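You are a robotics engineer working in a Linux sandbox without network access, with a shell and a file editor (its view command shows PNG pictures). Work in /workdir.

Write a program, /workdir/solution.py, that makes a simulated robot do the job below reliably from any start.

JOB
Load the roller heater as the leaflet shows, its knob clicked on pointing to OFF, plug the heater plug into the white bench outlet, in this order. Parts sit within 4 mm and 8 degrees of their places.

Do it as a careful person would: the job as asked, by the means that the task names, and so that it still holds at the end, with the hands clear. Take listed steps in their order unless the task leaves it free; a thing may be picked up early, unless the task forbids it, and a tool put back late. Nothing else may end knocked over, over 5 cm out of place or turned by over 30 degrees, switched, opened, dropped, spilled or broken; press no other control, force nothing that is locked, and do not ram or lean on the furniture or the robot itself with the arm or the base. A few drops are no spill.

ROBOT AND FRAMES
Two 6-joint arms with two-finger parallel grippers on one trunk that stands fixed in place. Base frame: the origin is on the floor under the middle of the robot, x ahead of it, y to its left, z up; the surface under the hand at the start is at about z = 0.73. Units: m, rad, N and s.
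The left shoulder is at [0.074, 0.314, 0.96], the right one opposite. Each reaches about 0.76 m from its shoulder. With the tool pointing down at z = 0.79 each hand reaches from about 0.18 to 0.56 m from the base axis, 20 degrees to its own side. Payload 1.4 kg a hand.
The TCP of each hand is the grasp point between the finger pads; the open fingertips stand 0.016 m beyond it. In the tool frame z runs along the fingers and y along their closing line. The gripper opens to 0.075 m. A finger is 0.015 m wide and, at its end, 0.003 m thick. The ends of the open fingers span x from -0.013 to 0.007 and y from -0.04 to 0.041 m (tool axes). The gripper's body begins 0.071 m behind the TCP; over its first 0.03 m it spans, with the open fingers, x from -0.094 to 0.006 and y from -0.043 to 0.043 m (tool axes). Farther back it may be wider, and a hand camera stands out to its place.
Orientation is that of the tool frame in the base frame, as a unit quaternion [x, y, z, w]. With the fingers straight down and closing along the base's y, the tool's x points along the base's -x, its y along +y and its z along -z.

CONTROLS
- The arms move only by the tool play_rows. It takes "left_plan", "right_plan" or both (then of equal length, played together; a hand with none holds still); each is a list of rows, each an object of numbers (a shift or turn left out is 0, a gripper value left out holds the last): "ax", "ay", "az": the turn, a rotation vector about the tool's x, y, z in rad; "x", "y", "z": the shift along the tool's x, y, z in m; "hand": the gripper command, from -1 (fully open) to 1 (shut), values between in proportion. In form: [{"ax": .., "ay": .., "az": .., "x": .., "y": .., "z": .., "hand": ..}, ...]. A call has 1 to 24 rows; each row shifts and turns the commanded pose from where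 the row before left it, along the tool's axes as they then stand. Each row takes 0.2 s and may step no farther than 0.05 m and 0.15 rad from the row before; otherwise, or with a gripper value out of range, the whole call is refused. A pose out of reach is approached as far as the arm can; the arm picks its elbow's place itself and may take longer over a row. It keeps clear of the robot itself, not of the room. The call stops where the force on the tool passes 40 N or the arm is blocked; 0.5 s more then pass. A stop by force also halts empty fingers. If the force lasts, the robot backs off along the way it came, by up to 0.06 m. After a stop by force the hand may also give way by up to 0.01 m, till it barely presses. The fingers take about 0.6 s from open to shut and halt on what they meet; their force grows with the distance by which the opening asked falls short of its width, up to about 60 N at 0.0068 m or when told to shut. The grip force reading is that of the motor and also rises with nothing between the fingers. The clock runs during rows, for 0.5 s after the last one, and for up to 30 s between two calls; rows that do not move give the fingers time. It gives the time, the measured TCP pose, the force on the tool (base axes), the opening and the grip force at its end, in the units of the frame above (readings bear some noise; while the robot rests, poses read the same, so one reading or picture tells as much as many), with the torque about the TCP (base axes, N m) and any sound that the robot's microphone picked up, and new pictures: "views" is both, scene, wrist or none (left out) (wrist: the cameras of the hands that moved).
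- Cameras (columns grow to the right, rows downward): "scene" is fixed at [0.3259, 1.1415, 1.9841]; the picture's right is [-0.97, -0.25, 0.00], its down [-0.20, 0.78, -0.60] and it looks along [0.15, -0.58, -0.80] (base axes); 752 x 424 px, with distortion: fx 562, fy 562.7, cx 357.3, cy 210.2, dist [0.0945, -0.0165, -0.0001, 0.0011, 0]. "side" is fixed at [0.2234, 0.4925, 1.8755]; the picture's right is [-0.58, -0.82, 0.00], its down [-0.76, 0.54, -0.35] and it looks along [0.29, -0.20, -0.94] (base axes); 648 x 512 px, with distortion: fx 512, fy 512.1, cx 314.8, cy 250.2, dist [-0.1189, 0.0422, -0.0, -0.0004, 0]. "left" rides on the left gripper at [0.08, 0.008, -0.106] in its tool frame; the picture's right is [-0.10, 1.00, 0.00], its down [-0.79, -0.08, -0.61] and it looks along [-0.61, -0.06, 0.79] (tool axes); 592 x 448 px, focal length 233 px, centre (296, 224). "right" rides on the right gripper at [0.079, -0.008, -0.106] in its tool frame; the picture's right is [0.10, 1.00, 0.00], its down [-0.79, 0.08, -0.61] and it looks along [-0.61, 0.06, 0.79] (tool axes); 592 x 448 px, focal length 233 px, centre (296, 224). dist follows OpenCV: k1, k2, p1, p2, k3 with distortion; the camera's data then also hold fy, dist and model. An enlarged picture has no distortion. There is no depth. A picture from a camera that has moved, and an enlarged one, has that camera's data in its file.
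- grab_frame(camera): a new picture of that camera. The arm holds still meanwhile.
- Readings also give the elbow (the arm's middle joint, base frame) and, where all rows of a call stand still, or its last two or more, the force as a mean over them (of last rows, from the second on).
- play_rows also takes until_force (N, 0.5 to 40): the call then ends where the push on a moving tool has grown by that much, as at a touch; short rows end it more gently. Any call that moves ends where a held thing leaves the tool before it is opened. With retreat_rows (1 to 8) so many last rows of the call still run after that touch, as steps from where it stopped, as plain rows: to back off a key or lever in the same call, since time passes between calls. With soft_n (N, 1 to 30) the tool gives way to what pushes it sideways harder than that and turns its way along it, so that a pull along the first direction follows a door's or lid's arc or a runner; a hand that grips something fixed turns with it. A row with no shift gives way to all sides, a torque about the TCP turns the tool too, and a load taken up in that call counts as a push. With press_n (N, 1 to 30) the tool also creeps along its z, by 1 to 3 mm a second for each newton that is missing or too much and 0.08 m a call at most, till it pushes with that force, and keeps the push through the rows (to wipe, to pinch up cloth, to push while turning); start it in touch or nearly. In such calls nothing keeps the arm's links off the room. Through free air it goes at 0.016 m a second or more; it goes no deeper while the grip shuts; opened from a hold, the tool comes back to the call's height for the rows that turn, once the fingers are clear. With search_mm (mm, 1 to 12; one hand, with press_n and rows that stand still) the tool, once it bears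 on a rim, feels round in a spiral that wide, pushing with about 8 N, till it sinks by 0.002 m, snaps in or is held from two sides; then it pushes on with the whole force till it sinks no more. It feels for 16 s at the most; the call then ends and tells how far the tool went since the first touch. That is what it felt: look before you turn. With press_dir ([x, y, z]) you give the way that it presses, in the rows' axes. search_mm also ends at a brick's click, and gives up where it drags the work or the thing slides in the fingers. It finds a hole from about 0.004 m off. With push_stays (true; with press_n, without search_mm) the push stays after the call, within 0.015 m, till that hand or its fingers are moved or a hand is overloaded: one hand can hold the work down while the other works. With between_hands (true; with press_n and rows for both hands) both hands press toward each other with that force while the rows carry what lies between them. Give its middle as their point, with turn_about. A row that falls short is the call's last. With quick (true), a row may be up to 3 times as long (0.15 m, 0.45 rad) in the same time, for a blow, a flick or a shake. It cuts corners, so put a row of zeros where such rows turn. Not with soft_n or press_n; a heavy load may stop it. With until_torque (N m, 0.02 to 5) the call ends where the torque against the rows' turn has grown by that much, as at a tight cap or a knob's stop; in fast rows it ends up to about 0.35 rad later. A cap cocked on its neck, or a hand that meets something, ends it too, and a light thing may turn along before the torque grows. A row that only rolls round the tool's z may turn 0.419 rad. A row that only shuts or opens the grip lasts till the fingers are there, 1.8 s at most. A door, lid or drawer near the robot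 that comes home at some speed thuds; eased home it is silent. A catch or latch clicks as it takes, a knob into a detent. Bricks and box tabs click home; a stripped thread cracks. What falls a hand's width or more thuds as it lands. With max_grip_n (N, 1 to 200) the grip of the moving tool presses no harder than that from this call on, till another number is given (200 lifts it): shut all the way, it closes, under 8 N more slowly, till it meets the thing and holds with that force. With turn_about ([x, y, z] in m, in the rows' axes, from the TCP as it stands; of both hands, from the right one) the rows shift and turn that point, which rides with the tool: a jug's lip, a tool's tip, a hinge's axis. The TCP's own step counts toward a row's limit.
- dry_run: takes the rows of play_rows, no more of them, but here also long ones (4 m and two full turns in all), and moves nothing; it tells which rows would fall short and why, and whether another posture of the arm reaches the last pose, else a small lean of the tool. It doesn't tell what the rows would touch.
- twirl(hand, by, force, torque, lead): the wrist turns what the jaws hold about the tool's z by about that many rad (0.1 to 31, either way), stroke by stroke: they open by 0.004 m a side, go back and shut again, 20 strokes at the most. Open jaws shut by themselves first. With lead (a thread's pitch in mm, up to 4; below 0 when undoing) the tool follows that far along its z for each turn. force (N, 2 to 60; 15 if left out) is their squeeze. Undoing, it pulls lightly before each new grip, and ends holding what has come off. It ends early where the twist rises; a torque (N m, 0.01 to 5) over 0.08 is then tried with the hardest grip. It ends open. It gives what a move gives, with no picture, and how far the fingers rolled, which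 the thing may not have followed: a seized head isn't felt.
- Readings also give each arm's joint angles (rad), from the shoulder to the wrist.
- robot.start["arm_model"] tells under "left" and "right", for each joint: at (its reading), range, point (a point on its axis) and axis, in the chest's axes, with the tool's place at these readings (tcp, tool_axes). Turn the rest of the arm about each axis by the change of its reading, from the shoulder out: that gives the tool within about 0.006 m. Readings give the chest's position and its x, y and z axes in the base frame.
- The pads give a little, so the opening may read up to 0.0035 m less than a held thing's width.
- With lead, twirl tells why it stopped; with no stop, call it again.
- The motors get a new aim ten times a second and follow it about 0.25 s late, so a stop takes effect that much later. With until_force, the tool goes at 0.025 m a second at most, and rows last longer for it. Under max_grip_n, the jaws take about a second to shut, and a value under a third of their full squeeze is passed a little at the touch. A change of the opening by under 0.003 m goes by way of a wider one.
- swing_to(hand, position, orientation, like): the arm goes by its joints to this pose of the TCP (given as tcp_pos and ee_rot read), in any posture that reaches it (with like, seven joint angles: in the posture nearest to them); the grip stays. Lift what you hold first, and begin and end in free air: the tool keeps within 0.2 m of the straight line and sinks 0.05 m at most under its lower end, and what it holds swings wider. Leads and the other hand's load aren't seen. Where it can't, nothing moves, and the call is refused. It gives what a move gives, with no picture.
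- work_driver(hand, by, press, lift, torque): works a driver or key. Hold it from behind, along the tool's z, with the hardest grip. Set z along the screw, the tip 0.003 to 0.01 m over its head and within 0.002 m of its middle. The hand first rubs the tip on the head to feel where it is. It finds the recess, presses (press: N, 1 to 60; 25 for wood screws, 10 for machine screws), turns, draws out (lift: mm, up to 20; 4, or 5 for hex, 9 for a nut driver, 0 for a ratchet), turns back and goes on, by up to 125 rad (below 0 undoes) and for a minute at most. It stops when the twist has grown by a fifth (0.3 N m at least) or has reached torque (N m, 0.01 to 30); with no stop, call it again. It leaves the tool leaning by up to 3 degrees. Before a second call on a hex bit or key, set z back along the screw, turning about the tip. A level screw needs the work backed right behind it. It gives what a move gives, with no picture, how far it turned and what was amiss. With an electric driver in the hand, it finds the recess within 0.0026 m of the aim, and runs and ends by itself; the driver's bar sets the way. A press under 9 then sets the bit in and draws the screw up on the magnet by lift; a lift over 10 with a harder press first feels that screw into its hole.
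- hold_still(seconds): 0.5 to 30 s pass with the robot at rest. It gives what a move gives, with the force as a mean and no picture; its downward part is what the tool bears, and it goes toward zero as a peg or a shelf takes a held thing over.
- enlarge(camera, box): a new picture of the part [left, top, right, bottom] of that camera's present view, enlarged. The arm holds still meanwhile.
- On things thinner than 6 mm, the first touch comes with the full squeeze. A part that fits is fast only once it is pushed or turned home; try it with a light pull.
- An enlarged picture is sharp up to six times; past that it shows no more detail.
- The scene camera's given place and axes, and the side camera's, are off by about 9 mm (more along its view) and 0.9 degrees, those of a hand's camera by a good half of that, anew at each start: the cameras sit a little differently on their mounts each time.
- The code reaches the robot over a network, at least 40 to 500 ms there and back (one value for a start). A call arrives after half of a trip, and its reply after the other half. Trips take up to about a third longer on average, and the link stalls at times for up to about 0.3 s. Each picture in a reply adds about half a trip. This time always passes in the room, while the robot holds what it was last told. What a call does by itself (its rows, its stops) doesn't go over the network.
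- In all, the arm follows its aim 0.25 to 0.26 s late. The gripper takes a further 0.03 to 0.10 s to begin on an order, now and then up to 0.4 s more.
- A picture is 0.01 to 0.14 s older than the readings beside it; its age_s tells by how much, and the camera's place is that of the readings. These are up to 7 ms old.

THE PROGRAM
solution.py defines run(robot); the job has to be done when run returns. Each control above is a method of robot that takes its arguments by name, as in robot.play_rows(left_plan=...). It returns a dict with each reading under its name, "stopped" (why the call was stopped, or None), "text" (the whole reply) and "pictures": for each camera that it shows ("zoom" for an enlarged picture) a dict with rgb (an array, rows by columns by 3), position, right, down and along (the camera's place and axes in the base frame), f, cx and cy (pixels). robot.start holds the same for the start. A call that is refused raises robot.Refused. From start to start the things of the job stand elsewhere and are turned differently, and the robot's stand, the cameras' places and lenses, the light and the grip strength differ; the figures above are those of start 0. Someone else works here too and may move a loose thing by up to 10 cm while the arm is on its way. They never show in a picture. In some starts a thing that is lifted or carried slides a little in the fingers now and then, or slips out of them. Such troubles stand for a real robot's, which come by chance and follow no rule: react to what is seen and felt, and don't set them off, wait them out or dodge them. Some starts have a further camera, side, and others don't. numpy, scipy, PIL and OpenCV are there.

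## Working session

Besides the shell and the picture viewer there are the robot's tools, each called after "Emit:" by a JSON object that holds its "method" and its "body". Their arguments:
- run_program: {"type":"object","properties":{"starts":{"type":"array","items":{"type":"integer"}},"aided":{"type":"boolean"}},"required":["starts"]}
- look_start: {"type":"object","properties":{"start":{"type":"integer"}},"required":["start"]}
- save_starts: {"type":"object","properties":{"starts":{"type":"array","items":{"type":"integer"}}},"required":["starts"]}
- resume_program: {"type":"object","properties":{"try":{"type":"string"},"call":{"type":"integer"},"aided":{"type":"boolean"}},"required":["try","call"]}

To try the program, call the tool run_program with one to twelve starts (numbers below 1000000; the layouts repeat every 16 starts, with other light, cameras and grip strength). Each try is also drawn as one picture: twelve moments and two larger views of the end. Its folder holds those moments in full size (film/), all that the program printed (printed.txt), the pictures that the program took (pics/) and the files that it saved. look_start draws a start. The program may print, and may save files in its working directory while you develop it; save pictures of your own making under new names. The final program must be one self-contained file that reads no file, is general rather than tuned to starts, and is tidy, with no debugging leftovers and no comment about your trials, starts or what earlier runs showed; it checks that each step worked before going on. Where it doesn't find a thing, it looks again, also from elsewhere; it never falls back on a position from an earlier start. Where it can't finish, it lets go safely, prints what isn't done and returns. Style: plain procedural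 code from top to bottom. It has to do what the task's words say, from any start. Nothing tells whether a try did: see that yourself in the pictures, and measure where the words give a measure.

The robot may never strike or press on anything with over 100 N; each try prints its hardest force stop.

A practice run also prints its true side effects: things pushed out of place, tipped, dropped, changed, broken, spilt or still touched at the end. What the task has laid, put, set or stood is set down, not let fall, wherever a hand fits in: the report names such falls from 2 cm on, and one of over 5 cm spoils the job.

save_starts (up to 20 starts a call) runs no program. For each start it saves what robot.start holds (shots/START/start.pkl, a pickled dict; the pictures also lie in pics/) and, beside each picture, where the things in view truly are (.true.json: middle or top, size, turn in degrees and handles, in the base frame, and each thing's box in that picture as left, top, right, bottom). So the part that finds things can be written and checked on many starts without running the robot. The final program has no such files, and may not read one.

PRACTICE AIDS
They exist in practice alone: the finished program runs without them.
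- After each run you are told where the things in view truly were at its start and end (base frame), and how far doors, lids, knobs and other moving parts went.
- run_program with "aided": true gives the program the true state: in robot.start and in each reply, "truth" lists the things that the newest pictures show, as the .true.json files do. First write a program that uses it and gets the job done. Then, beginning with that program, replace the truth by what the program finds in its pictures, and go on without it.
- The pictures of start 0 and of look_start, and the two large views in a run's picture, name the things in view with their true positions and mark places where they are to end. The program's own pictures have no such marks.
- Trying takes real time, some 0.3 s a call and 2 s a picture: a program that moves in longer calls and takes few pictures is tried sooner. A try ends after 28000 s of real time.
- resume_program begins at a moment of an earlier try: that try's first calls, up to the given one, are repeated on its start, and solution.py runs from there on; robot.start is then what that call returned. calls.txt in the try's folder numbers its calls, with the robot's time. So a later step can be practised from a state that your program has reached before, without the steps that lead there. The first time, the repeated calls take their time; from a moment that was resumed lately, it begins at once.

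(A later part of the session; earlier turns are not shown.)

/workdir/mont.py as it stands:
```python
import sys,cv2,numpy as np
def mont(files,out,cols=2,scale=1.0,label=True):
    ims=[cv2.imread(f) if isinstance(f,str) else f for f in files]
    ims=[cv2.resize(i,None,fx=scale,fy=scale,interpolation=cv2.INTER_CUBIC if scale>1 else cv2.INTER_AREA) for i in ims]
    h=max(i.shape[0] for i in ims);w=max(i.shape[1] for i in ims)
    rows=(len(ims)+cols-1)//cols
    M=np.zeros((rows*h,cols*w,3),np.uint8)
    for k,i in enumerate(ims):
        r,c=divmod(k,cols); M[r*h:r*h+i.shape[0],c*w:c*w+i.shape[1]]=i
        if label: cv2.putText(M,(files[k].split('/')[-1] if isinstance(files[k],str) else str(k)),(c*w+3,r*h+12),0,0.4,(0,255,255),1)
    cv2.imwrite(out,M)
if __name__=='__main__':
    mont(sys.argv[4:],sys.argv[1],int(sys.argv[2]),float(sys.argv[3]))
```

View /workdir/tmp/a.png

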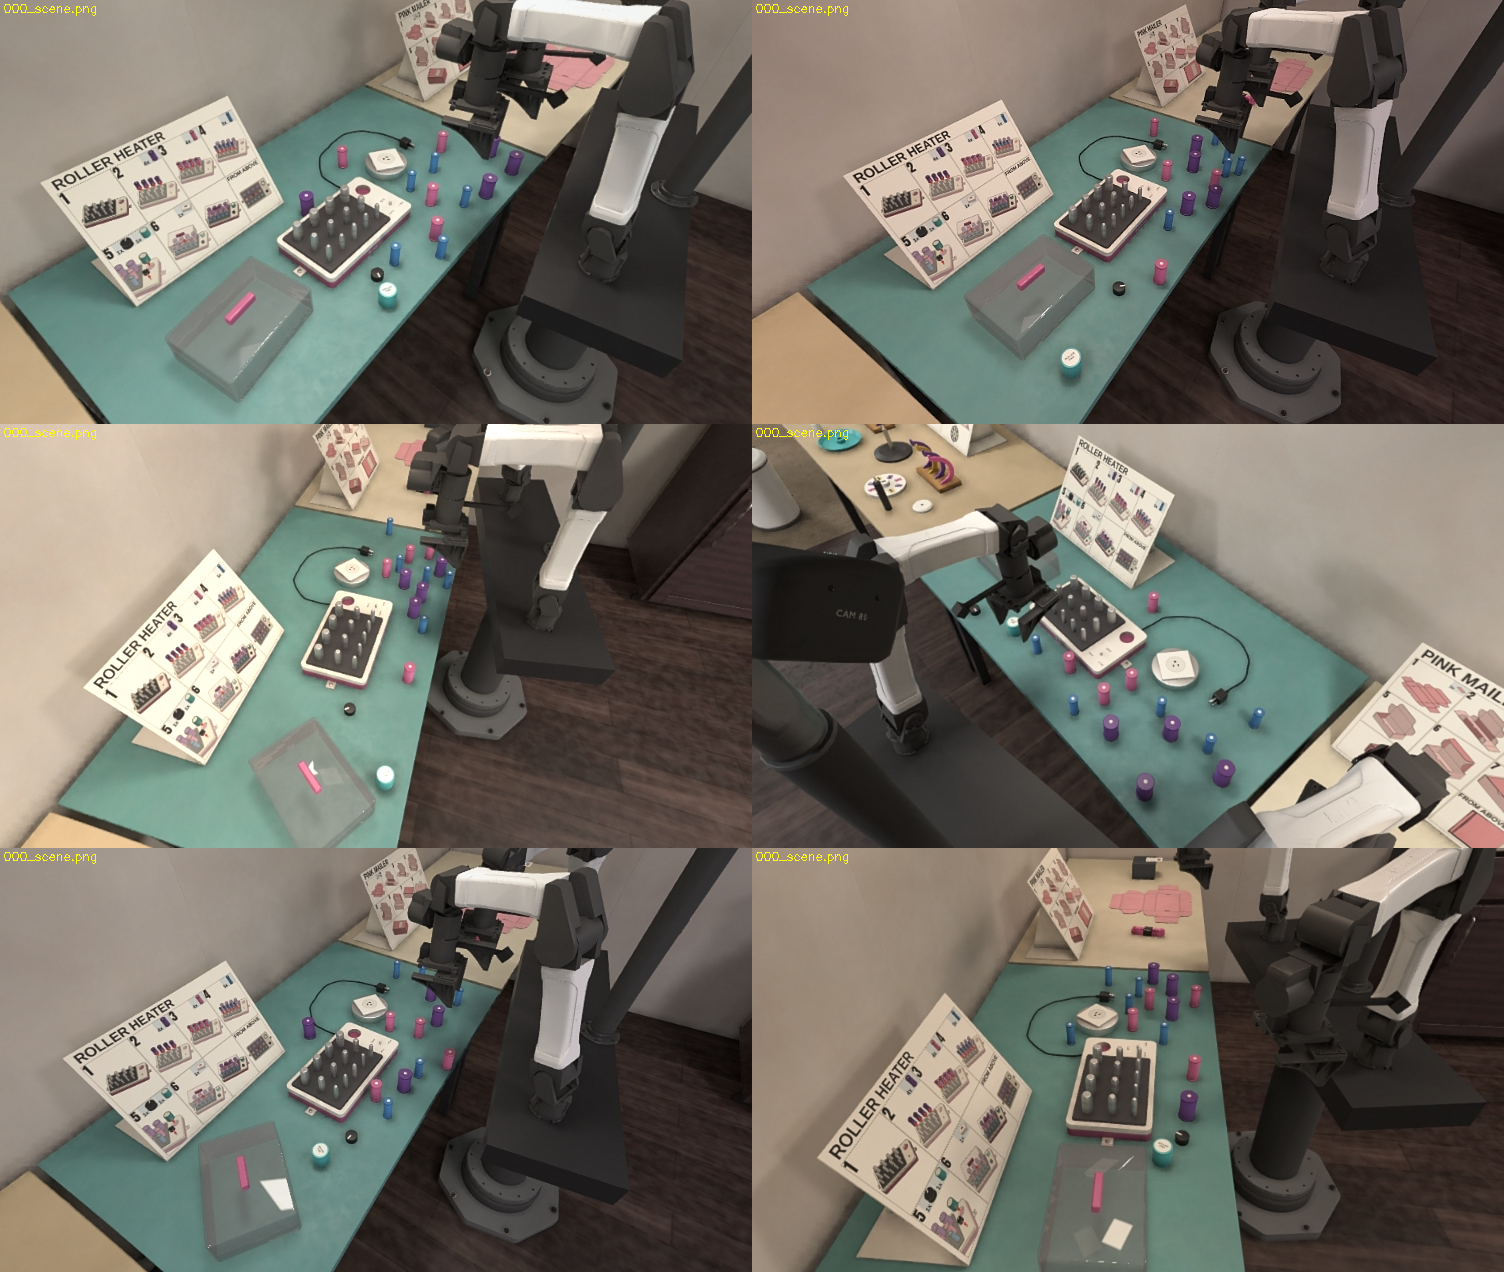

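View /workdir/tmp/b.png

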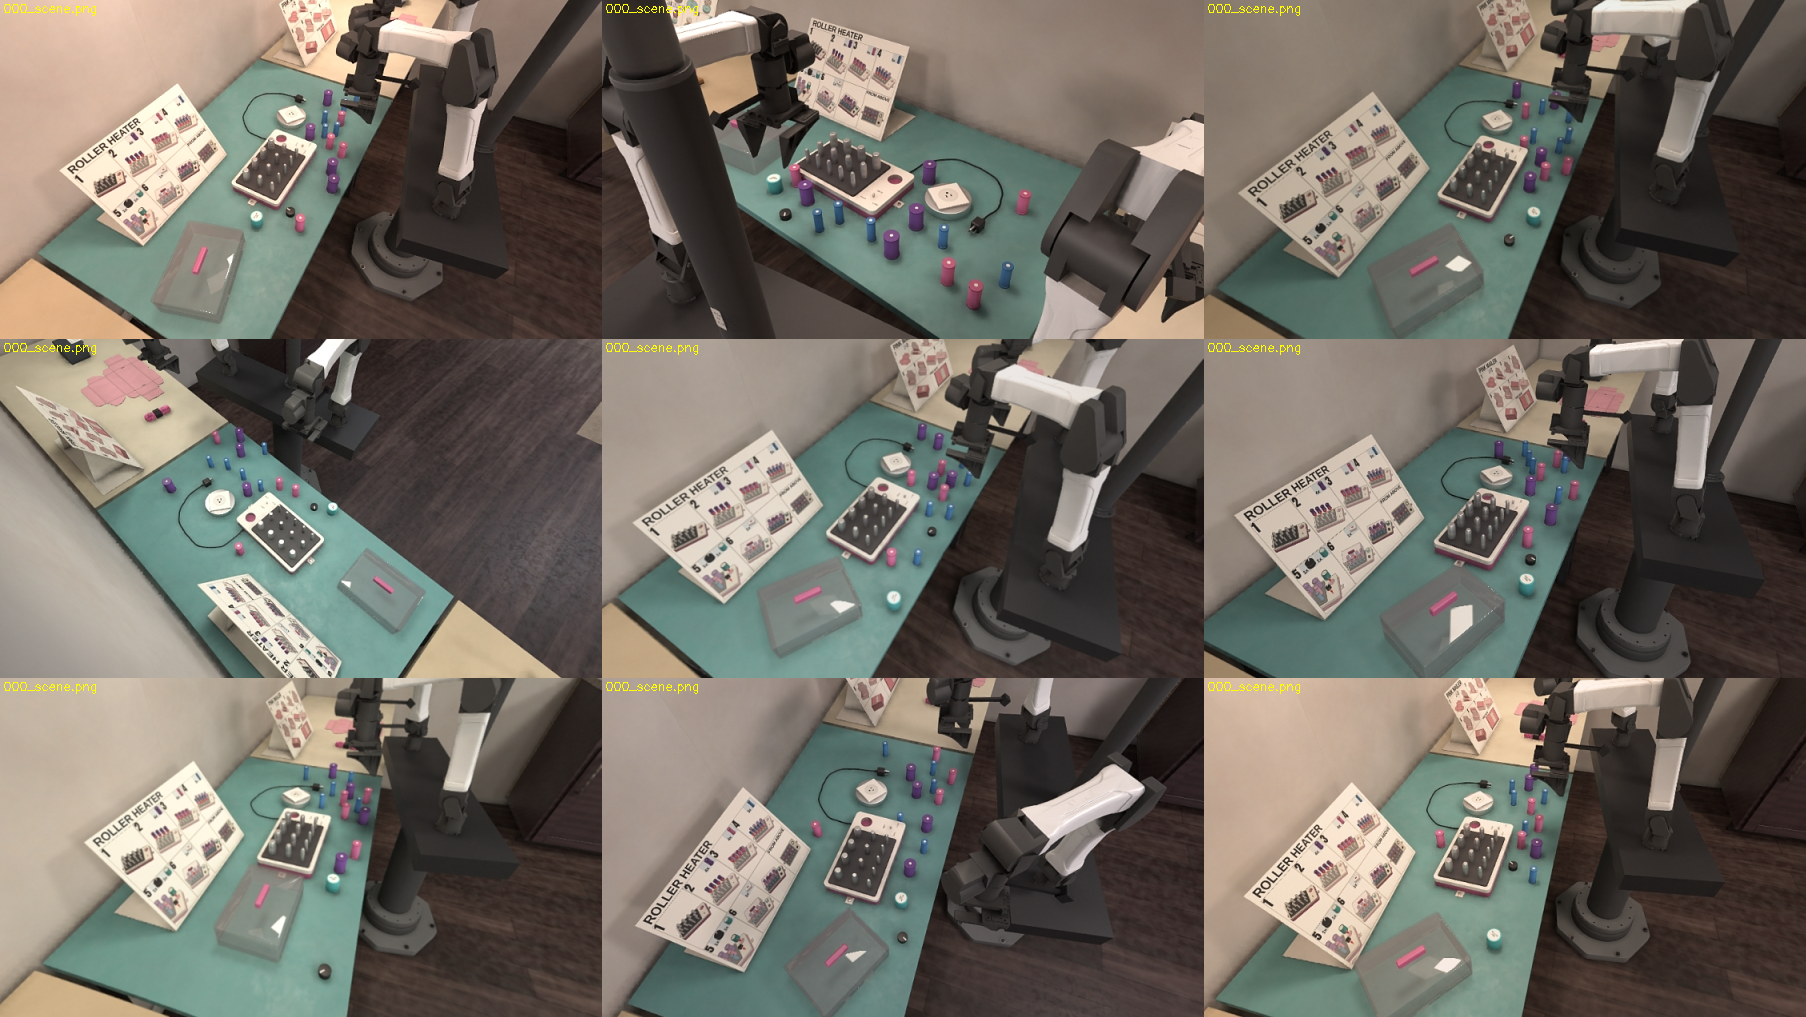

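```bash
cd /workdir; python3 - <<'EOF'
import pickle,json,glob,numpy as np
import cv2
W=np.full((4*400,4*480,3),255,np.uint8)
allT={}
for i in range(16):
    T={}
    for f in glob.glob(f'shots/{i}/pics/*.true.json'):
        j=json.load(open(f))
        for t in j['things']:
            T[(t['name'],tuple(t['centre']))]=t
        ks=set(j.keys())
    allT[i]=list(T.values())
    print(i,len(T),[(t['name'][:8],t['centre'][:2],t['yaw']) for t in T.values() if 'heated' not in t['name']])
    R=np.array([t['centre'][:2] for t in T.values() if 'heated' in t['name']])
    d=np.linalg.norm(R[:,None]-R[None],axis=2)+np.eye(len(R))
    print('    x',R[:,0].min(),R[:,0].max(),'y',R[:,1].min(),R[:,1].max(),'mind',d.min().round(3), 'reach L',np.hypot(R[:,0]-.06,R[:,1]-.3).max().round(3),'best',np.minimum(np.hypot(R[:,0]-.06,R[:,1]-.3),np.hypot(R[:,0]-.06,R[:,1]+.3)).max().round(3))
    r,c=divmod(i,4)
    def P(x,y): return (int(c*480+300-y*350),int(r*400+380-x*400))
    for s in (.3,-.3):
        cv2.circle(W,P(.06,s),4,(0,0,0),-1)
    for t in T.values():
        col={'la':(150,0,120),'me':(150,100,255),'sm':(255,100,0),'ro':(150,150,0),'cl':(100,100,100),'he':(0,0,0)}[t['name'][:2]]
        cv2.circle(W,P(*t['centre'][:2]),int(t['size'][1]/2*375),col,1 if t['name'][:2]=='cl' else -1)
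    cv2.putText(W,str(i),(c*480+5,r*400+20),0,.6,(0,0,0))
pickle.dump(allT,open('truth.pkl','wb'))
cv2.imwrite('tmp/a.png',W)
EOF
```

```text
0 16 [('roller p', [0.486, 0.692], 125.0), ('clear ro', [0.648, 0.608], -100.0), ('heat kno', [0.381, 0.443], 22.0)]
    x 0.335 0.508 y -0.225 0.406 mind 0.058 reach L 0.646 best 0.492
1 16 [('roller p', [0.408, 0.491], -127.0), ('clear ro', [0.621, 0.697], -93.0), ('heat kno', [0.457, 0.444], 51.0)]
    x 0.297 0.737 y -0.134 0.387 mind 0.058 reach L 0.698 best 0.698
2 16 [('roller p', [0.483, 0.654], -117.0), ('clear ro', [0.632, 0.551], -104.0), ('heat kno', [0.471, 0.447], 125.0)]
    x 0.305 0.632 y -0.28 0.379 mind 0.044 reach L 0.792 best 0.574
3 16 [('roller p', [0.423, 0.714], -158.0), ('clear ro', [0.576, 0.754], 135.0), ('heat kno', [0.523, 0.553], -62.0)]
    x 0.264 0.476 y -0.219 0.439 mind 0.05 reach L 0.665 best 0.495
4 16 [('roller p', [0.455, 0.437], -82.0), ('clear ro', [0.647, 0.623], -100.0), ('heat kno', [0.434, 0.583], 161.0)]
    x 0.312 0.764 y -0.233 0.339 mind 0.062 reach L 0.76 best 0.714
5 16 [('roller p', [0.498, 0.527], 145.0), ('clear ro', [0.607, 0.651], 132.0), ('heat kno', [0.454, 0.449], -20.0)]
    x 0.289 0.719 y -0.259 0.352 mind 0.063 reach L 0.751 best 0.676
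6 16 [('roller p', [0.512, 0.431], 147.0), ('clear ro', [0.646, 0.557], -98.0), ('heat kno', [0.461, 0.384], -126.0)]
    x 0.322 0.695 y -0.288 0.313 mind 0.067 reach L 0.778 best 0.694
7 16 [('roller p', [0.574, 0.446], -94.0), ('clear ro', [0.651, 0.64], -83.0), ('heat kno', [0.484, 0.378], -112.0)]
    x 0.378 0.518 y -0.262 0.42 mind 0.048 reach L 0.679 best 0.539
8 16 [('roller p', [0.457, 0.454], 116.0), ('clear ro', [0.568, 0.66], -92.0), ('heat kno', [0.385, 0.362], 123.0)]
    x 0.361 0.687 y -0.198 0.417 mind 0.056 reach L 0.781 best 0.661
9 16 [('roller p', [0.375, 0.378], 123.0), ('clear ro', [0.597, 0.629], 48.0), ('heat kno', [0.426, 0.464], 140.0)]
    x 0.301 0.552 y -0.24 0.258 mind 0.062 reach L 0.731 best 0.496
10 16 [('roller p', [0.391, 0.478], -118.0), ('clear ro', [0.585, 0.77], -98.0), ('heat kno', [0.416, 0.409], -53.0)]
    x 0.29 0.739 y -0.157 0.309 mind 0.058 reach L 0.761 best 0.679
11 16 [('roller p', [0.424, 0.47], 93.0), ('clear ro', [0.625, 0.566], -131.0), ('heat kno', [0.394, 0.193], -31.0)]
    x 0.337 0.585 y -0.285 0.349 mind 0.064 reach L 0.786 best 0.56
12 16 [('roller p', [0.423, 0.493], 139.0), ('clear ro', [0.584, 0.652], 59.0), ('heat kno', [0.428, 0.389], 61.0)]
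    x 0.338 0.654 y -0.221 0.323 mind 0.05 reach L 0.761 best 0.607
13 16 [('roller p', [0.391, 0.48], -175.0), ('clear ro', [0.577, 0.608], -100.0), ('heat kno', [0.407, 0.743], -56.0)]
    x 0.254 0.523 y -0.228 0.398 mind 0.069 reach L 0.674 best 0.476
14 16 [('roller p', [0.457, 0.365], 82.0), ('clear ro', [0.605, 0.566], -127.0), ('heat kno', [0.44, 0.474], 53.0)]
    x 0.32 0.781 y -0.291 0.253 mind 0.057 reach L 0.799 best 0.738
15 16 [('roller p', [0.499, 0.601], 141.0), ('clear ro', [0.684, 0.702], -138.0), ('heat kno', [0.464, 0.325], -133.0)]
    x 0.292 0.721 y -0.213 0.375 mind 0.057 reach L 0.664 best 0.664
```

Emit:
{"method": "look_start", "body": {"start": 1}}

```text
time_s: 0.0
left_tcp_pos: [0.3199, 0.2308, 1.0199]
left_ee_rot: [0.0, 1.0, -0.003, 0.001]
left_wrist_force: [0.5, 0.3, 0.4]
left_moment: [0.02, -0.02, -0.03]
left_finger_gap: 0.0751
left_grasp_force: 0.0
left_joint angles: [0.22, 0.159, 0.0, 1.494, 1.485, 1.564, 0.22]
left_elbow: [0.1188, 0.2862, 1.2224]
right_tcp_pos: [0.2746, -0.0038, 0.9849]
right_ee_rot: [-0.002, 1.0, 0.009, 0.004]
right_wrist_force: [0.1, -0.3, -0.5]
right_moment: [0.01, -0.01, 0.0]
right_finger_gap: 0.075
right_grasp_force: 0.0
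right_joint angles: [0.85, 0.464, 0.0, 1.23, 1.428, 1.562, 0.846]
right_elbow: [0.1499, -0.1946, 1.199]
chest position: [-0.0002, -0.0001, 0.9602]
chest axes: [[1.0, 0.0, 0.0], [0.0, 1.0, 0.0], [0.0, 0.0, 1.0]]
pictures: runs/003_start1/pics/000_scene.png, runs/003_start1/pics/000_right.png, runs/003_start1/pics/000_left.png, runs/003_start1/pics/000_side.png
```

View /workdir/tmp/a.png

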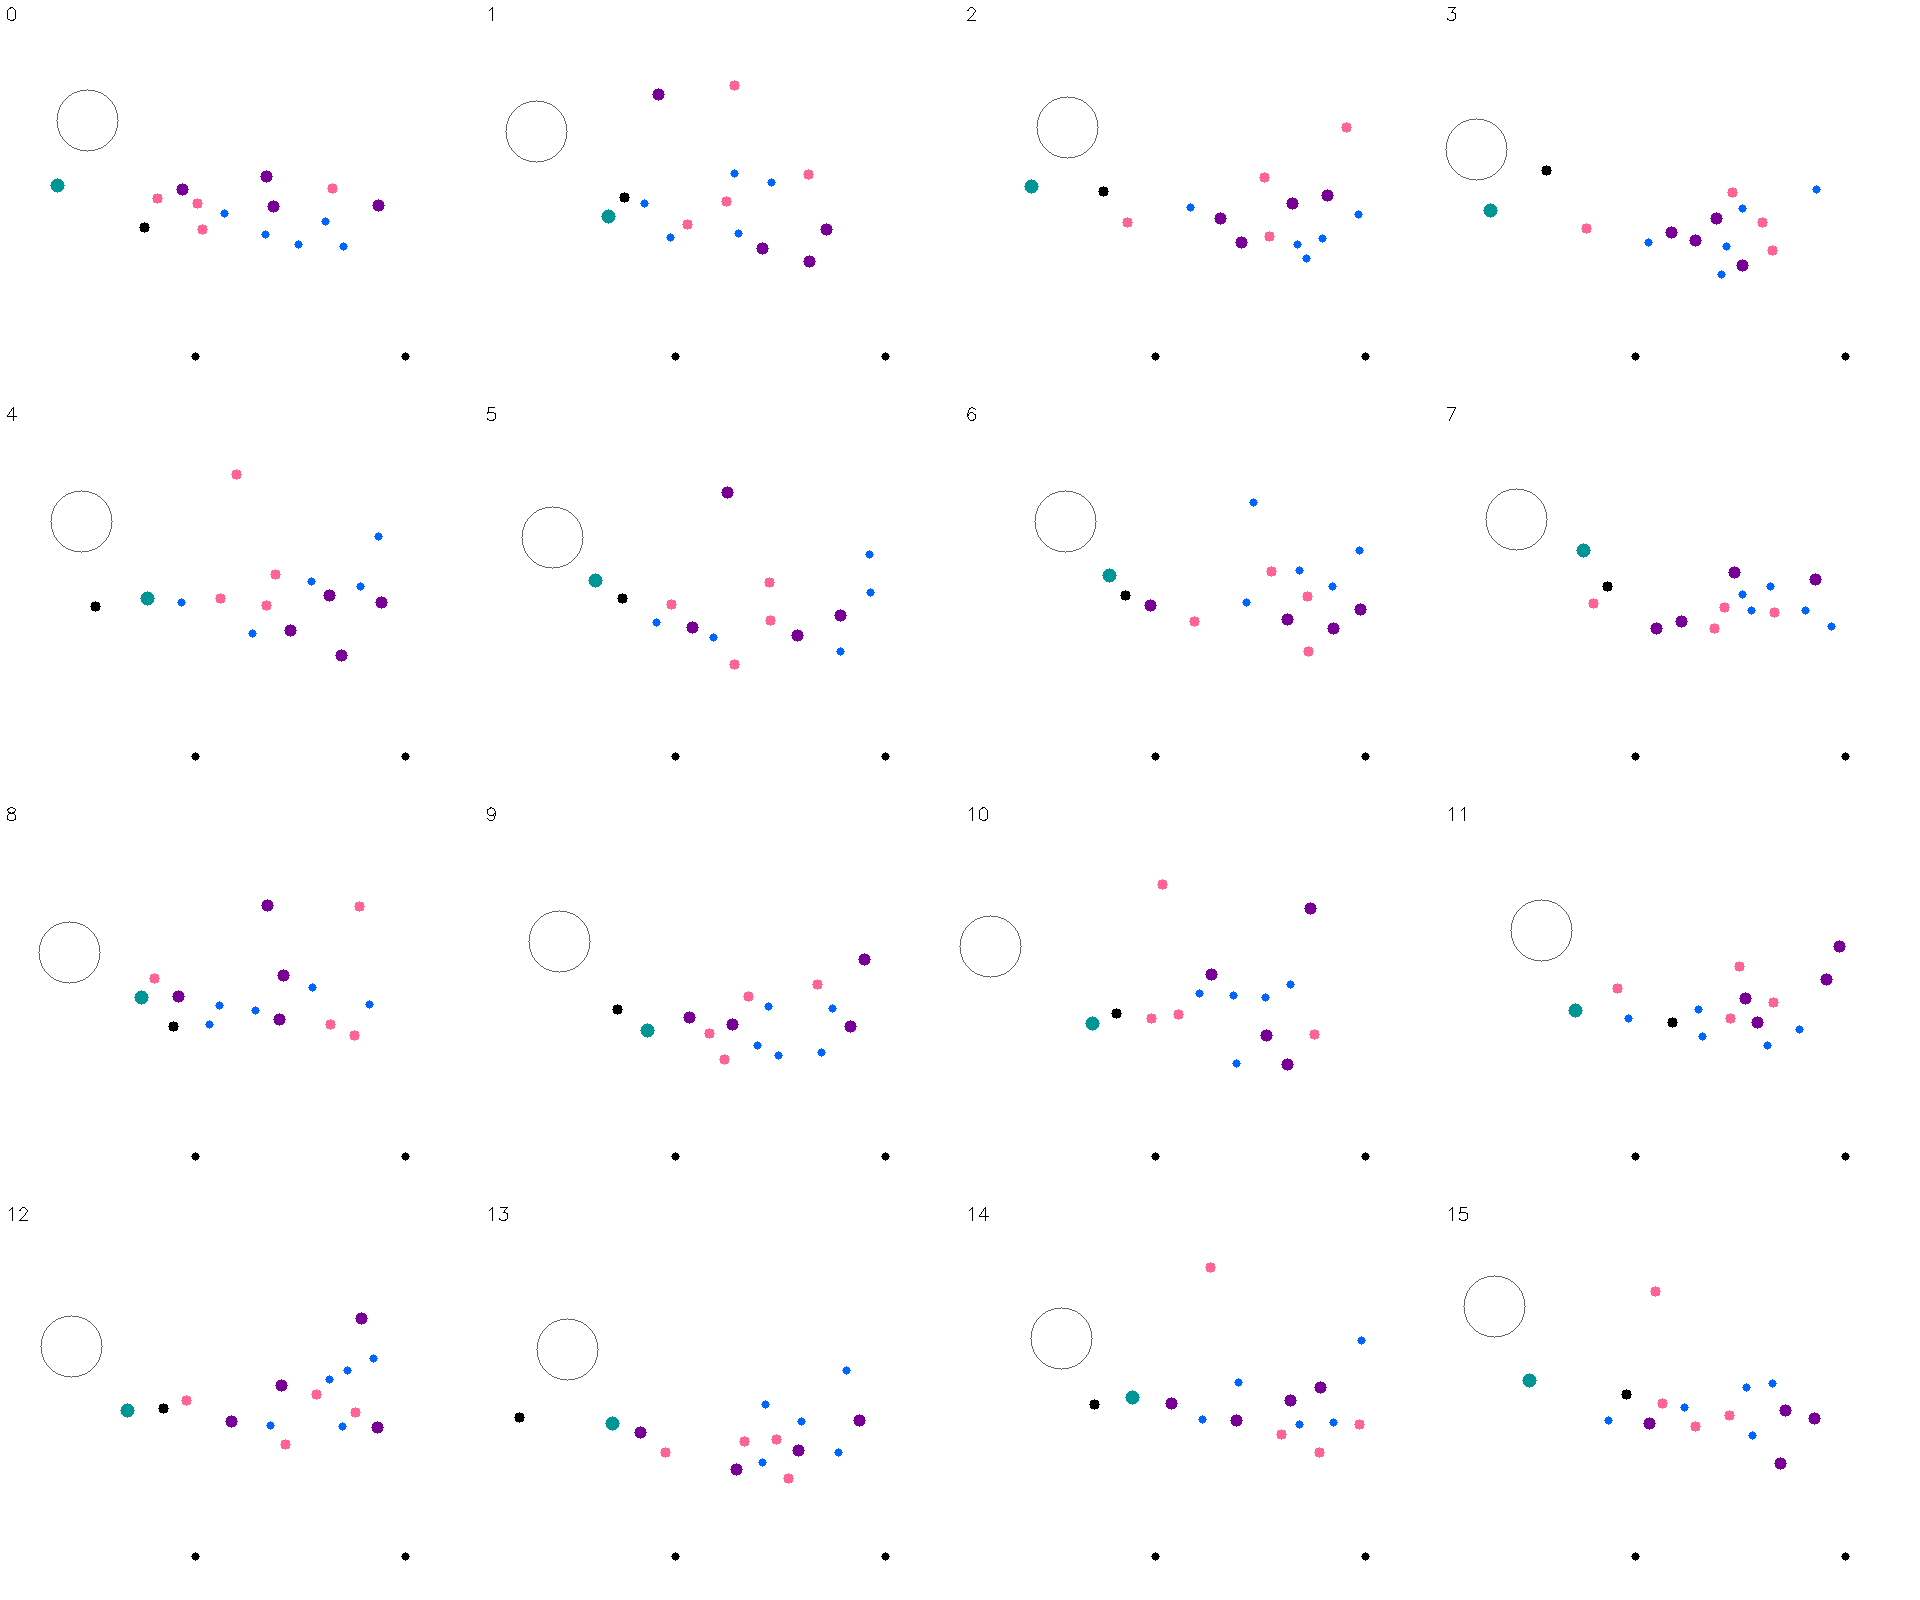

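View /workdir/runs/003_start1/pics/000_side.png

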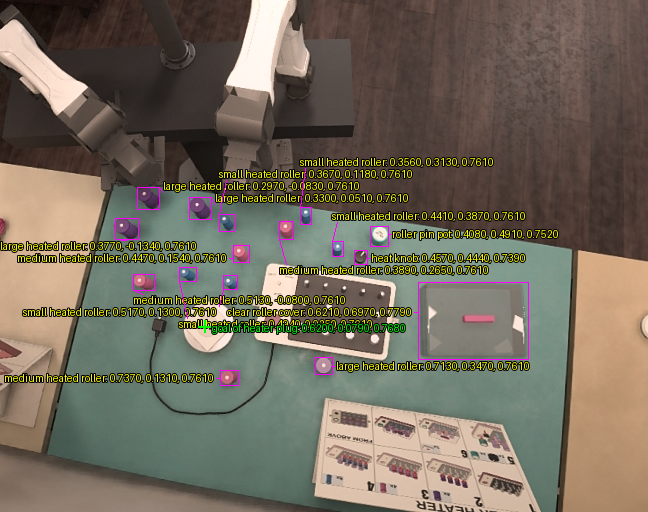

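```bash
cd /workdir; cat > solution.py <<'EOF'
import numpy as np
def proj(p,X):
    d=np.array(X)-p["position"]; z=d@p["along"]
    return np.array([p["cx"]+p["f"]*(d@p["right"])/z,p["cy"]+p["f"]*(d@p["down"])/z]),z
def run(robot):
    P=robot.start["pictures"]
    for cam in ("side","scene"):
      for X,s in (([0.6,-0.02,0.75],0.13),([0.57,0.28,0.77],0.19)):
        if cam in P:
            u,z=proj(P[cam],X); h=s*P[cam]["f"]/z
            H,W=P[cam]["rgb"].shape[:2]
            r=robot.enlarge(camera=cam,box=[int(max(0,u[0]-h)),int(max(0,u[1]-h*.8)),int(min(W,u[0]+h)),int(min(H,u[1]+h*.8))])
EOF
```

```text
(no output)
```

Emit:
{"method": "run_program", "body": {"starts": [0,1,2,3,4,5,6,7], "aided": true}}

```text
start 0: the program ran to its end; ended at 3 s after 4 calls; force stops 0; side effects: none; picture: runs/004_start0/film.png
truly, at the start (base frame, m): large heated roller middle [0.477, 0.337, 0.761], turned -142.0 degrees; large heated roller middle [0.433, 0.075, 0.761], turned -24.0 degrees; large heated roller middle [0.508, 0.097, 0.761], turned -69.0 degrees; large heated roller middle [0.436, -0.225, 0.761], turned 172.0 degrees; medium heated roller middle [0.479, -0.094, 0.761], turned 158.0 degrees; medium heated roller middle [0.441, 0.292, 0.761], turned 103.0 degrees; medium heated roller middle [0.376, 0.279, 0.761], turned 64.0 degrees; medium heated roller middle [0.454, 0.406, 0.761], turned -67.0 degrees; small heated roller middle [0.417, 0.215, 0.761], turned -25.0 degrees; small heated roller middle [0.397, -0.074, 0.761], turned -104.0 degrees; small heated roller middle [0.34, 0.004, 0.761], turned -75.0 degrees; small heated roller middle [0.335, -0.125, 0.761], turned 124.0 degrees; small heated roller middle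 [0.365, 0.099, 0.761], turned 174.0 degrees; roller pin pot middle [0.486, 0.692, 0.752], turned 125.0 degrees; clear roller cover middle [0.648, 0.608, 0.779], turned -100.0 degrees; heat knob middle [0.381, 0.443, 0.739], turned 22.0 degrees
truly, at the end (base frame, m): large heated roller middle [0.477, 0.337, 0.761], turned -142.0 degrees; large heated roller middle [0.433, 0.075, 0.761], turned -24.0 degrees; large heated roller middle [0.508, 0.097, 0.761], turned -69.0 degrees; large heated roller middle [0.436, -0.225, 0.761], turned 172.0 degrees; medium heated roller middle [0.479, -0.094, 0.761], turned 158.0 degrees; medium heated roller middle [0.441, 0.292, 0.761], turned 103.0 degrees; medium heated roller middle [0.376, 0.279, 0.761], turned 64.0 degrees; medium heated roller middle [0.454, 0.406, 0.761], turned -67.0 degrees; small heated roller middle [0.417, 0.215, 0.761], turned -25.0 degrees; small heated roller middle [0.397, -0.074, 0.761], turned -104.0 degrees; small heated roller middle [0.34, 0.004, 0.761], turned -75.0 degrees; small heated roller middle [0.335, -0.125, 0.761], turned 124.0 degrees; small heated roller middle [0.365, 0.099, 0.761], turned 174.0 degrees; roller pin pot middle [0.486, 0.692, 0.752], turned 125.0 degrees; clear roller cover middle [0.648, 0.608, 0.779], turned -100.0 degrees; heat knob middle [0.381, 0.443, 0.739], turned 22.0 degrees

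start 1: the program ran to its end; ended at 1 s after 4 calls; force stops 0; side effects: none; picture: runs/004_start1/film.png
truly, at the start (base frame, m): large heated roller middle [0.33, 0.051, 0.761], turned 64.0 degrees; large heated roller middle [0.377, -0.134, 0.761], turned 84.0 degrees; large heated roller middle [0.713, 0.347, 0.761], turned -117.0 degrees; large heated roller middle [0.297, -0.083, 0.761], turned -55.0 degrees; medium heated roller middle [0.513, -0.08, 0.761], turned -48.0 degrees; medium heated roller middle [0.737, 0.131, 0.761], turned 143.0 degrees; medium heated roller middle [0.447, 0.154, 0.761], turned -94.0 degrees; medium heated roller middle [0.389, 0.265, 0.761], turned -14.0 degrees; small heated roller middle [0.367, 0.118, 0.761], turned 38.0 degrees; small heated roller middle [0.517, 0.13, 0.761], turned 170.0 degrees; small heated roller middle [0.441, 0.387, 0.761], turned 1.0 degrees; small heated roller middle [0.494, 0.025, 0.761], turned -97.0 degrees; small heated roller middle [0.356, 0.313, 0.761], turned 96.0 degrees; roller pin pot middle [0.408, 0.491, 0.752], turned -127.0 degrees; clear roller cover middle [0.621, 0.697, 0.779], turned -93.0 degrees; heat knob middle [0.457, 0.444, 0.739], turned 51.0 degrees
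truly, at the end (base frame, m): large heated roller middle [0.33, 0.051, 0.761], turned 64.0 degrees; large heated roller middle [0.377, -0.134, 0.761], turned 84.0 degrees; large heated roller middle [0.713, 0.347, 0.761], turned -117.0 degrees; large heated roller middle [0.297, -0.083, 0.761], turned -55.0 degrees; medium heated roller middle [0.513, -0.08, 0.761], turned -48.0 degrees; medium heated roller middle [0.737, 0.131, 0.761], turned 143.0 degrees; medium heated roller middle [0.447, 0.154, 0.761], turned -94.0 degrees; medium heated roller middle [0.389, 0.265, 0.761], turned -14.0 degrees; small heated roller middle [0.367, 0.118, 0.761], turned 38.0 degrees; small heated roller middle [0.517, 0.13, 0.761], turned 170.0 degrees; small heated roller middle [0.441, 0.387, 0.761], turned 1.0 degrees; small heated roller middle [0.494, 0.025, 0.761], turned -97.0 degrees; small heated roller middle [0.356, 0.313, 0.761], turned 96.0 degrees; roller pin pot middle [0.408, 0.491, 0.752], turned -127.0 degrees; clear roller cover middle [0.621, 0.697, 0.779], turned -93.0 degrees; heat knob middle [0.457, 0.444, 0.739], turned 51.0 degrees

start 2: the program ran to its end; ended at 2 s after 4 calls; force stops 0; side effects: none; picture: runs/004_start2/film.png
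truly, at the start (base frame, m): large heated roller middle [0.442, -0.094, 0.761], turned -117.0 degrees; large heated roller middle [0.344, 0.052, 0.761], turned -35.0 degrees; large heated roller middle [0.403, 0.113, 0.761], turned 99.0 degrees; large heated roller middle [0.461, -0.193, 0.761], turned -52.0 degrees; medium heated roller middle [0.359, -0.028, 0.761], turned 80.0 degrees; medium heated roller middle [0.507, -0.013, 0.761], turned 134.0 degrees; medium heated roller middle [0.632, -0.248, 0.761], turned 97.0 degrees; medium heated roller middle [0.395, 0.379, 0.761], turned -28.0 degrees; small heated roller middle [0.413, -0.28, 0.761], turned -171.0 degrees; small heated roller middle [0.34, -0.106, 0.761], turned 141.0 degrees; small heated roller middle [0.354, -0.178, 0.761], turned 53.0 degrees; small heated roller middle [0.431, 0.199, 0.761], turned 62.0 degrees; small heated roller middle [0.305, -0.133, 0.761], turned -156.0 degrees; roller pin pot middle [0.483, 0.654, 0.752], turned -117.0 degrees; clear roller cover middle [0.632, 0.551, 0.779], turned -104.0 degrees; heat knob middle [0.471, 0.447, 0.739], turned 125.0 degrees
truly, at the end (base frame, m): large heated roller middle [0.442, -0.094, 0.761], turned -117.0 degrees; large heated roller middle [0.344, 0.052, 0.761], turned -35.0 degrees; large heated roller middle [0.403, 0.113, 0.761], turned 99.0 degrees; large heated roller middle [0.461, -0.193, 0.761], turned -52.0 degrees; medium heated roller middle [0.359, -0.028, 0.761], turned 80.0 degrees; medium heated roller middle [0.507, -0.013, 0.761], turned 134.0 degrees; medium heated roller middle [0.632, -0.248, 0.761], turned 97.0 degrees; medium heated roller middle [0.395, 0.379, 0.761], turned -28.0 degrees;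 small heated roller middle [0.413, -0.28, 0.761], turned -171.0 degrees; small heated roller middle [0.34, -0.106, 0.761], turned 141.0 degrees; small heated roller middle [0.354, -0.178, 0.761], turned 53.0 degrees; small heated roller middle [0.431, 0.199, 0.761], turned 62.0 degrees; small heated roller middle [0.305, -0.133, 0.761], turned -156.0 degrees; roller pin pot middle [0.483, 0.654, 0.752], turned -117.0 degrees; clear roller cover middle [0.632, 0.551, 0.779], turned -104.0 degrees; heat knob middle [0.471, 0.447, 0.739], turned 125.0 degrees

start 3: the program ran to its end; ended at 1 s after 4 calls; force stops 0; side effects: none; picture: runs/004_start3/film.png
truly, at the start (base frame, m): large heated roller middle [0.35, 0.126, 0.761], turned -117.0 degrees; large heated roller middle [0.405, 0.067, 0.761], turned 56.0 degrees; large heated roller middle [0.37, 0.195, 0.761], turned 131.0 degrees; large heated roller middle [0.287, -0.008, 0.761], turned 176.0 degrees; medium heated roller middle [0.395, -0.063, 0.761], turned 141.0 degrees; medium heated roller middle [0.379, 0.439, 0.761], turned 35.0 degrees; medium heated roller middle [0.324, -0.092, 0.761], turned -119.0 degrees; medium heated roller middle [0.469, 0.021, 0.761], turned -147.0 degrees; small heated roller middle [0.476, -0.219, 0.761], turned 164.0 degrees; small heated roller middle [0.335, 0.039, 0.761], turned 67.0 degrees; small heated roller middle [0.344, 0.261, 0.761], turned 77.0 degrees; small heated roller middle [0.264, 0.054, 0.761], turned -21.0 degrees; small heated roller middle [0.428, -0.007, 0.761], turned -108.0 degrees; roller pin pot middle [0.423, 0.714, 0.752], turned -158.0 degrees; clear roller cover middle [0.576, 0.754, 0.779], turned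 135.0 degrees; heat knob middle [0.523, 0.553, 0.739], turned -62.0 degrees
truly, at the end (base frame, m): large heated roller middle [0.35, 0.126, 0.761], turned -117.0 degrees; large heated roller middle [0.405, 0.067, 0.761], turned 56.0 degrees; large heated roller middle [0.37, 0.195, 0.761], turned 131.0 degrees; large heated roller middle [0.287, -0.008, 0.761], turned 176.0 degrees; medium heated roller middle [0.395, -0.063, 0.761], turned 141.0 degrees; medium heated roller middle [0.379, 0.439, 0.761], turned 35.0 degrees; medium heated roller middle [0.324, -0.092, 0.761], turned -119.0 degrees; medium heated roller middle [0.469, 0.021, 0.761], turned -147.0 degrees; small heated roller middle [0.476, -0.219, 0.761], turned 164.0 degrees; small heated roller middle [0.335, 0.039, 0.761], turned 67.0 degrees; small heated roller middle [0.344, 0.261, 0.761], turned 77.0 degrees; small heated roller middle [0.264, 0.054, 0.761], turned -21.0 degrees; small heated roller middle [0.428, -0.007, 0.761], turned -108.0 degrees; roller pin pot middle [0.423, 0.714, 0.752], turned -158.0 degrees; clear roller cover middle [0.576, 0.754, 0.779], turned 135.0 degrees; heat knob middle [0.523, 0.553, 0.739], turned -62.0 degrees

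start 4: the program ran to its end; ended at 1 s after 4 calls; force stops 0; side effects: none; picture: runs/004_start4/film.png
truly, at the start (base frame, m): large heated roller middle [0.375, 0.026, 0.761], turned -83.0 degrees; large heated roller middle [0.445, -0.233, 0.761], turned -51.0 degrees; large heated roller middle [0.312, -0.118, 0.761], turned -77.0 degrees; large heated roller middle [0.462, -0.085, 0.761], turned 112.0 degrees; medium heated roller middle [0.437, 0.097, 0.761], turned 95.0 degrees; medium heated roller middle [0.513, 0.07, 0.761], turned -110.0 degrees; medium heated roller middle [0.764, 0.182, 0.761], turned 42.0 degrees; medium heated roller middle [0.455, 0.228, 0.761], turned 167.0 degrees; small heated roller middle [0.444, 0.339, 0.761], turned -112.0 degrees; small heated roller middle [0.367, 0.136, 0.761], turned -93.0 degrees; small heated roller middle [0.496, -0.033, 0.761], turned 26.0 degrees; small heated roller middle [0.61, -0.225, 0.761], turned 69.0 degrees; small heated roller middle [0.485, -0.173, 0.761], turned 76.0 degrees; roller pin pot middle [0.455, 0.437, 0.752], turned -82.0 degrees; clear roller cover middle [0.647, 0.623, 0.779], turned -100.0 degrees; heat knob middle [0.434, 0.583, 0.739], turned 161.0 degrees
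truly, at the end (base frame, m): large heated roller middle [0.375, 0.026, 0.761], turned -83.0 degrees; large heated roller middle [0.445, -0.233, 0.761], turned -51.0 degrees; large heated roller middle [0.312, -0.118, 0.761], turned -77.0 degrees; large heated roller middle [0.462, -0.085, 0.761], turned 112.0 degrees; medium heated roller middle [0.437, 0.097, 0.761], turned 95.0 degrees; medium heated roller middle [0.513, 0.07, 0.761], turned -110.0 degrees; medium heated roller middle [0.764, 0.182, 0.761], turned 42.0 degrees; medium heated roller middle [0.455, 0.228, 0.761], turned 167.0 degrees; small heated roller middle [0.444, 0.339, 0.761], turned -112.0 degrees; small heated roller middle [0.367, 0.136, 0.761], turned -93.0 degrees; small heated roller middle [0.496, -0.033, 0.761], turned 26.0 degrees; small heated roller middle [0.61, -0.225, 0.761], turned 69.0 degrees; small heated roller middle [0.485, -0.173, 0.761], turned 76.0 degrees; roller pin pot middle [0.455, 0.437, 0.752], turned -82.0 degrees; clear roller cover middle [0.647, 0.623, 0.779], turned -100.0 degrees; heat knob middle [0.434, 0.583, 0.739], turned 161.0 degrees

start 5: the program ran to its end; ended at 1 s after 4 calls; force stops 0; side effects: none; picture: runs/004_start5/film.png
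truly, at the start (base frame, m): large heated roller middle [0.381, 0.25, 0.761], turned -34.0 degrees; large heated roller middle [0.412, -0.173, 0.761], turned -62.0 degrees; large heated roller middle [0.719, 0.15, 0.761], turned -103.0 degrees; large heated roller middle [0.362, -0.049, 0.761], turned -24.0 degrees; medium heated roller middle [0.494, 0.031, 0.761], turned -172.0 degrees; medium heated roller middle [0.44, 0.309, 0.761], turned -7.0 degrees; medium heated roller middle [0.289, 0.129, 0.761], turned -162.0 degrees; medium heated roller middle [0.4, 0.028, 0.761], turned -22.0 degrees; small heated roller middle [0.394, 0.352, 0.761], turned 170.0 degrees; small heated roller middle [0.47, -0.259, 0.761], turned 161.0 degrees; small heated roller middle [0.357, 0.19, 0.761], turned 43.0 degrees; small heated roller middle [0.321, -0.172, 0.761], turned -38.0 degrees; small heated roller middle [0.564, -0.257, 0.761], turned -40.0 degrees; roller pin pot middle [0.498, 0.527, 0.752], turned 145.0 degrees; clear roller cover middle [0.607, 0.651, 0.779], turned 132.0 degrees; heat knob middle [0.454, 0.449, 0.739], turned -20.0 degrees
truly, at the end (base frame, m): large heated roller middle [0.381, 0.25, 0.761], turned -34.0 degrees; large heated roller middle [0.412, -0.173, 0.761], turned -62.0 degrees; large heated roller middle [0.719, 0.15, 0.761], turned -103.0 degrees; large heated roller middle [0.362, -0.049, 0.761], turned -24.0 degrees; medium heated roller middle [0.494, 0.031, 0.761], turned -172.0 degrees; medium heated roller middle [0.44, 0.309, 0.761], turned -7.0 degrees; medium heated roller middle [0.289, 0.129, 0.761], turned -162.0 degrees; medium heated roller middle [0.4, 0.028, 0.761], turned -22.0 degrees; small heated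 roller middle [0.394, 0.352, 0.761], turned 170.0 degrees; small heated roller middle [0.47, -0.259, 0.761], turned 161.0 degrees; small heated roller middle [0.357, 0.19, 0.761], turned 43.0 degrees; small heated roller middle [0.321, -0.172, 0.761], turned -38.0 degrees; small heated roller middle [0.564, -0.257, 0.761], turned -40.0 degrees; roller pin pot middle [0.498, 0.527, 0.752], turned 145.0 degrees; clear roller cover middle [0.607, 0.651, 0.779], turned 132.0 degrees; heat knob middle [0.454, 0.449, 0.739], turned -20.0 degrees

start 6: the program ran to its end; ended at 1 s after 4 calls; force stops 0; side effects: none; picture: runs/004_start6/film.png
truly, at the start (base frame, m): large heated roller middle [0.401, -0.078, 0.761], turned -87.0 degrees; large heated roller middle [0.379, -0.211, 0.761], turned -6.0 degrees; large heated roller middle [0.436, 0.313, 0.761], turned 99.0 degrees; large heated roller middle [0.427, -0.288, 0.761], turned -38.0 degrees; medium heated roller middle [0.522, -0.032, 0.761], turned -27.0 degrees; medium heated roller middle [0.396, 0.187, 0.761], turned 124.0 degrees; medium heated roller middle [0.46, -0.137, 0.761], turned 66.0 degrees; medium heated roller middle [0.322, -0.138, 0.761], turned -36.0 degrees; small heated roller middle [0.523, -0.114, 0.761], turned -20.0 degrees; small heated roller middle [0.695, 0.02, 0.761], turned -124.0 degrees; small heated roller middle [0.484, -0.208, 0.761], turned 125.0 degrees; small heated roller middle [0.445, 0.039, 0.761], turned -169.0 degrees; small heated roller middle [0.573, -0.285, 0.761], turned 35.0 degrees; roller pin pot middle [0.512, 0.431, 0.752], turned 147.0 degrees; clear roller cover middle [0.646, 0.557, 0.779], turned -98.0 degrees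; heat knob middle [0.461, 0.384, 0.739], turned -126.0 degrees
truly, at the end (base frame, m): large heated roller middle [0.401, -0.078, 0.761], turned -87.0 degrees; large heated roller middle [0.379, -0.211, 0.761], turned -6.0 degrees; large heated roller middle [0.436, 0.313, 0.761], turned 99.0 degrees; large heated roller middle [0.427, -0.288, 0.761], turned -38.0 degrees; medium heated roller middle [0.522, -0.032, 0.761], turned -27.0 degrees; medium heated roller middle [0.396, 0.187, 0.761], turned 124.0 degrees; medium heated roller middle [0.46, -0.137, 0.761], turned 66.0 degrees; medium heated roller middle [0.322, -0.138, 0.761], turned -36.0 degrees; small heated roller middle [0.523, -0.114, 0.761], turned -20.0 degrees; small heated roller middle [0.695, 0.02, 0.761], turned -124.0 degrees; small heated roller middle [0.484, -0.208, 0.761], turned 125.0 degrees; small heated roller middle [0.445, 0.039, 0.761], turned -169.0 degrees; small heated roller middle [0.573, -0.285, 0.761], turned 35.0 degrees; roller pin pot middle [0.512, 0.431, 0.752], turned 147.0 degrees; clear roller cover middle [0.646, 0.557, 0.779], turned -98.0 degrees; heat knob middle [0.461, 0.384, 0.739], turned -126.0 degrees

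start 7: the program ran to its end; ended at 1 s after 4 calls; force stops 0; side effects: none; picture: runs/004_start7/film.png
truly, at the start (base frame, m): large heated roller middle [0.378, 0.239, 0.761], turned 96.0 degrees; large heated roller middle [0.397, 0.166, 0.761], turned 124.0 degrees; large heated roller middle [0.518, 0.016, 0.761], turned 27.0 degrees; large heated roller middle [0.502, -0.215, 0.761], turned 153.0 degrees; medium heated roller middle [0.378, 0.073, 0.761], turned -1.0 degrees; medium heated roller middle [0.432, 0.043, 0.761], turned -63.0 degrees; medium heated roller middle [0.419, -0.099, 0.761], turned 129.0 degrees; medium heated roller middle [0.441, 0.42, 0.761], turned -33.0 degrees; small heated roller middle [0.423, -0.186, 0.761], turned 52.0 degrees; small heated roller middle [0.484, -0.087, 0.761], turned 170.0 degrees; small heated roller middle [0.465, -0.008, 0.761], turned -65.0 degrees; small heated roller middle [0.424, -0.033, 0.761], turned 118.0 degrees; small heated roller middle [0.384, -0.262, 0.761], turned -89.0 degrees; roller pin pot middle [0.574, 0.446, 0.752], turned -94.0 degrees; clear roller cover middle [0.651, 0.64, 0.779], turned -83.0 degrees; heat knob middle [0.484, 0.378, 0.739], turned -112.0 degrees
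truly, at the end (base frame, m): large heated roller middle [0.378, 0.239, 0.761], turned 96.0 degrees; large heated roller middle [0.397, 0.166, 0.761], turned 124.0 degrees; large heated roller middle [0.518, 0.016, 0.761], turned 27.0 degrees; large heated roller middle [0.502, -0.215, 0.761], turned 153.0 degrees; medium heated roller middle [0.378, 0.073, 0.761], turned -1.0 degrees; medium heated roller middle [0.432, 0.043, 0.761], turned -63.0 degrees; medium heated roller middle [0.419, -0.099, 0.761], turned 129.0 degrees; medium heated roller middle [0.441, 0.42, 0.761], turned -33.0 degrees; small heated roller middle [0.423, -0.186, 0.761], turned 52.0 degrees; small heated roller middle [0.484, -0.087, 0.761], turned 170.0 degrees; small heated roller middle [0.465, -0.008, 0.761], turned -65.0 degrees; small heated roller middle [0.424, -0.033, 0.761], turned 118.0 degrees; small heated roller middle [0.384, -0.262, 0.761], turned -89.0 degrees; roller pin pot middle [0.574, 0.446, 0.752], turned -94.0 degrees; clear roller cover middle [0.651, 0.64, 0.779], turned -83.0 degrees; heat knob middle [0.484, 0.378, 0.739], turned -112.0 degrees
```

```bash
cd /workdir; ls runs/004_start0/pics; python3 mont.py tmp/a.png 4 0.7 $(for i in 0 1 2 3 4 5 6 7; do echo runs/004_start$i/pics/001_zoom.png; done);  python3 mont.py tmp/b.png 4 0.7 $(for i in 0 1 2 3 4 5 6 7; do echo runs/004_start$i/pics/002_zoom.png; done)
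```

```text
000_left.json
000_left.png
000_right.json
000_right.png
000_scene.json
000_scene.png
000_side.json
000_side.png
001_zoom.json
001_zoom.png
002_zoom.json
002_zoom.png
003_zoom.json
003_zoom.png
004_zoom.json
004_zoom.png
```

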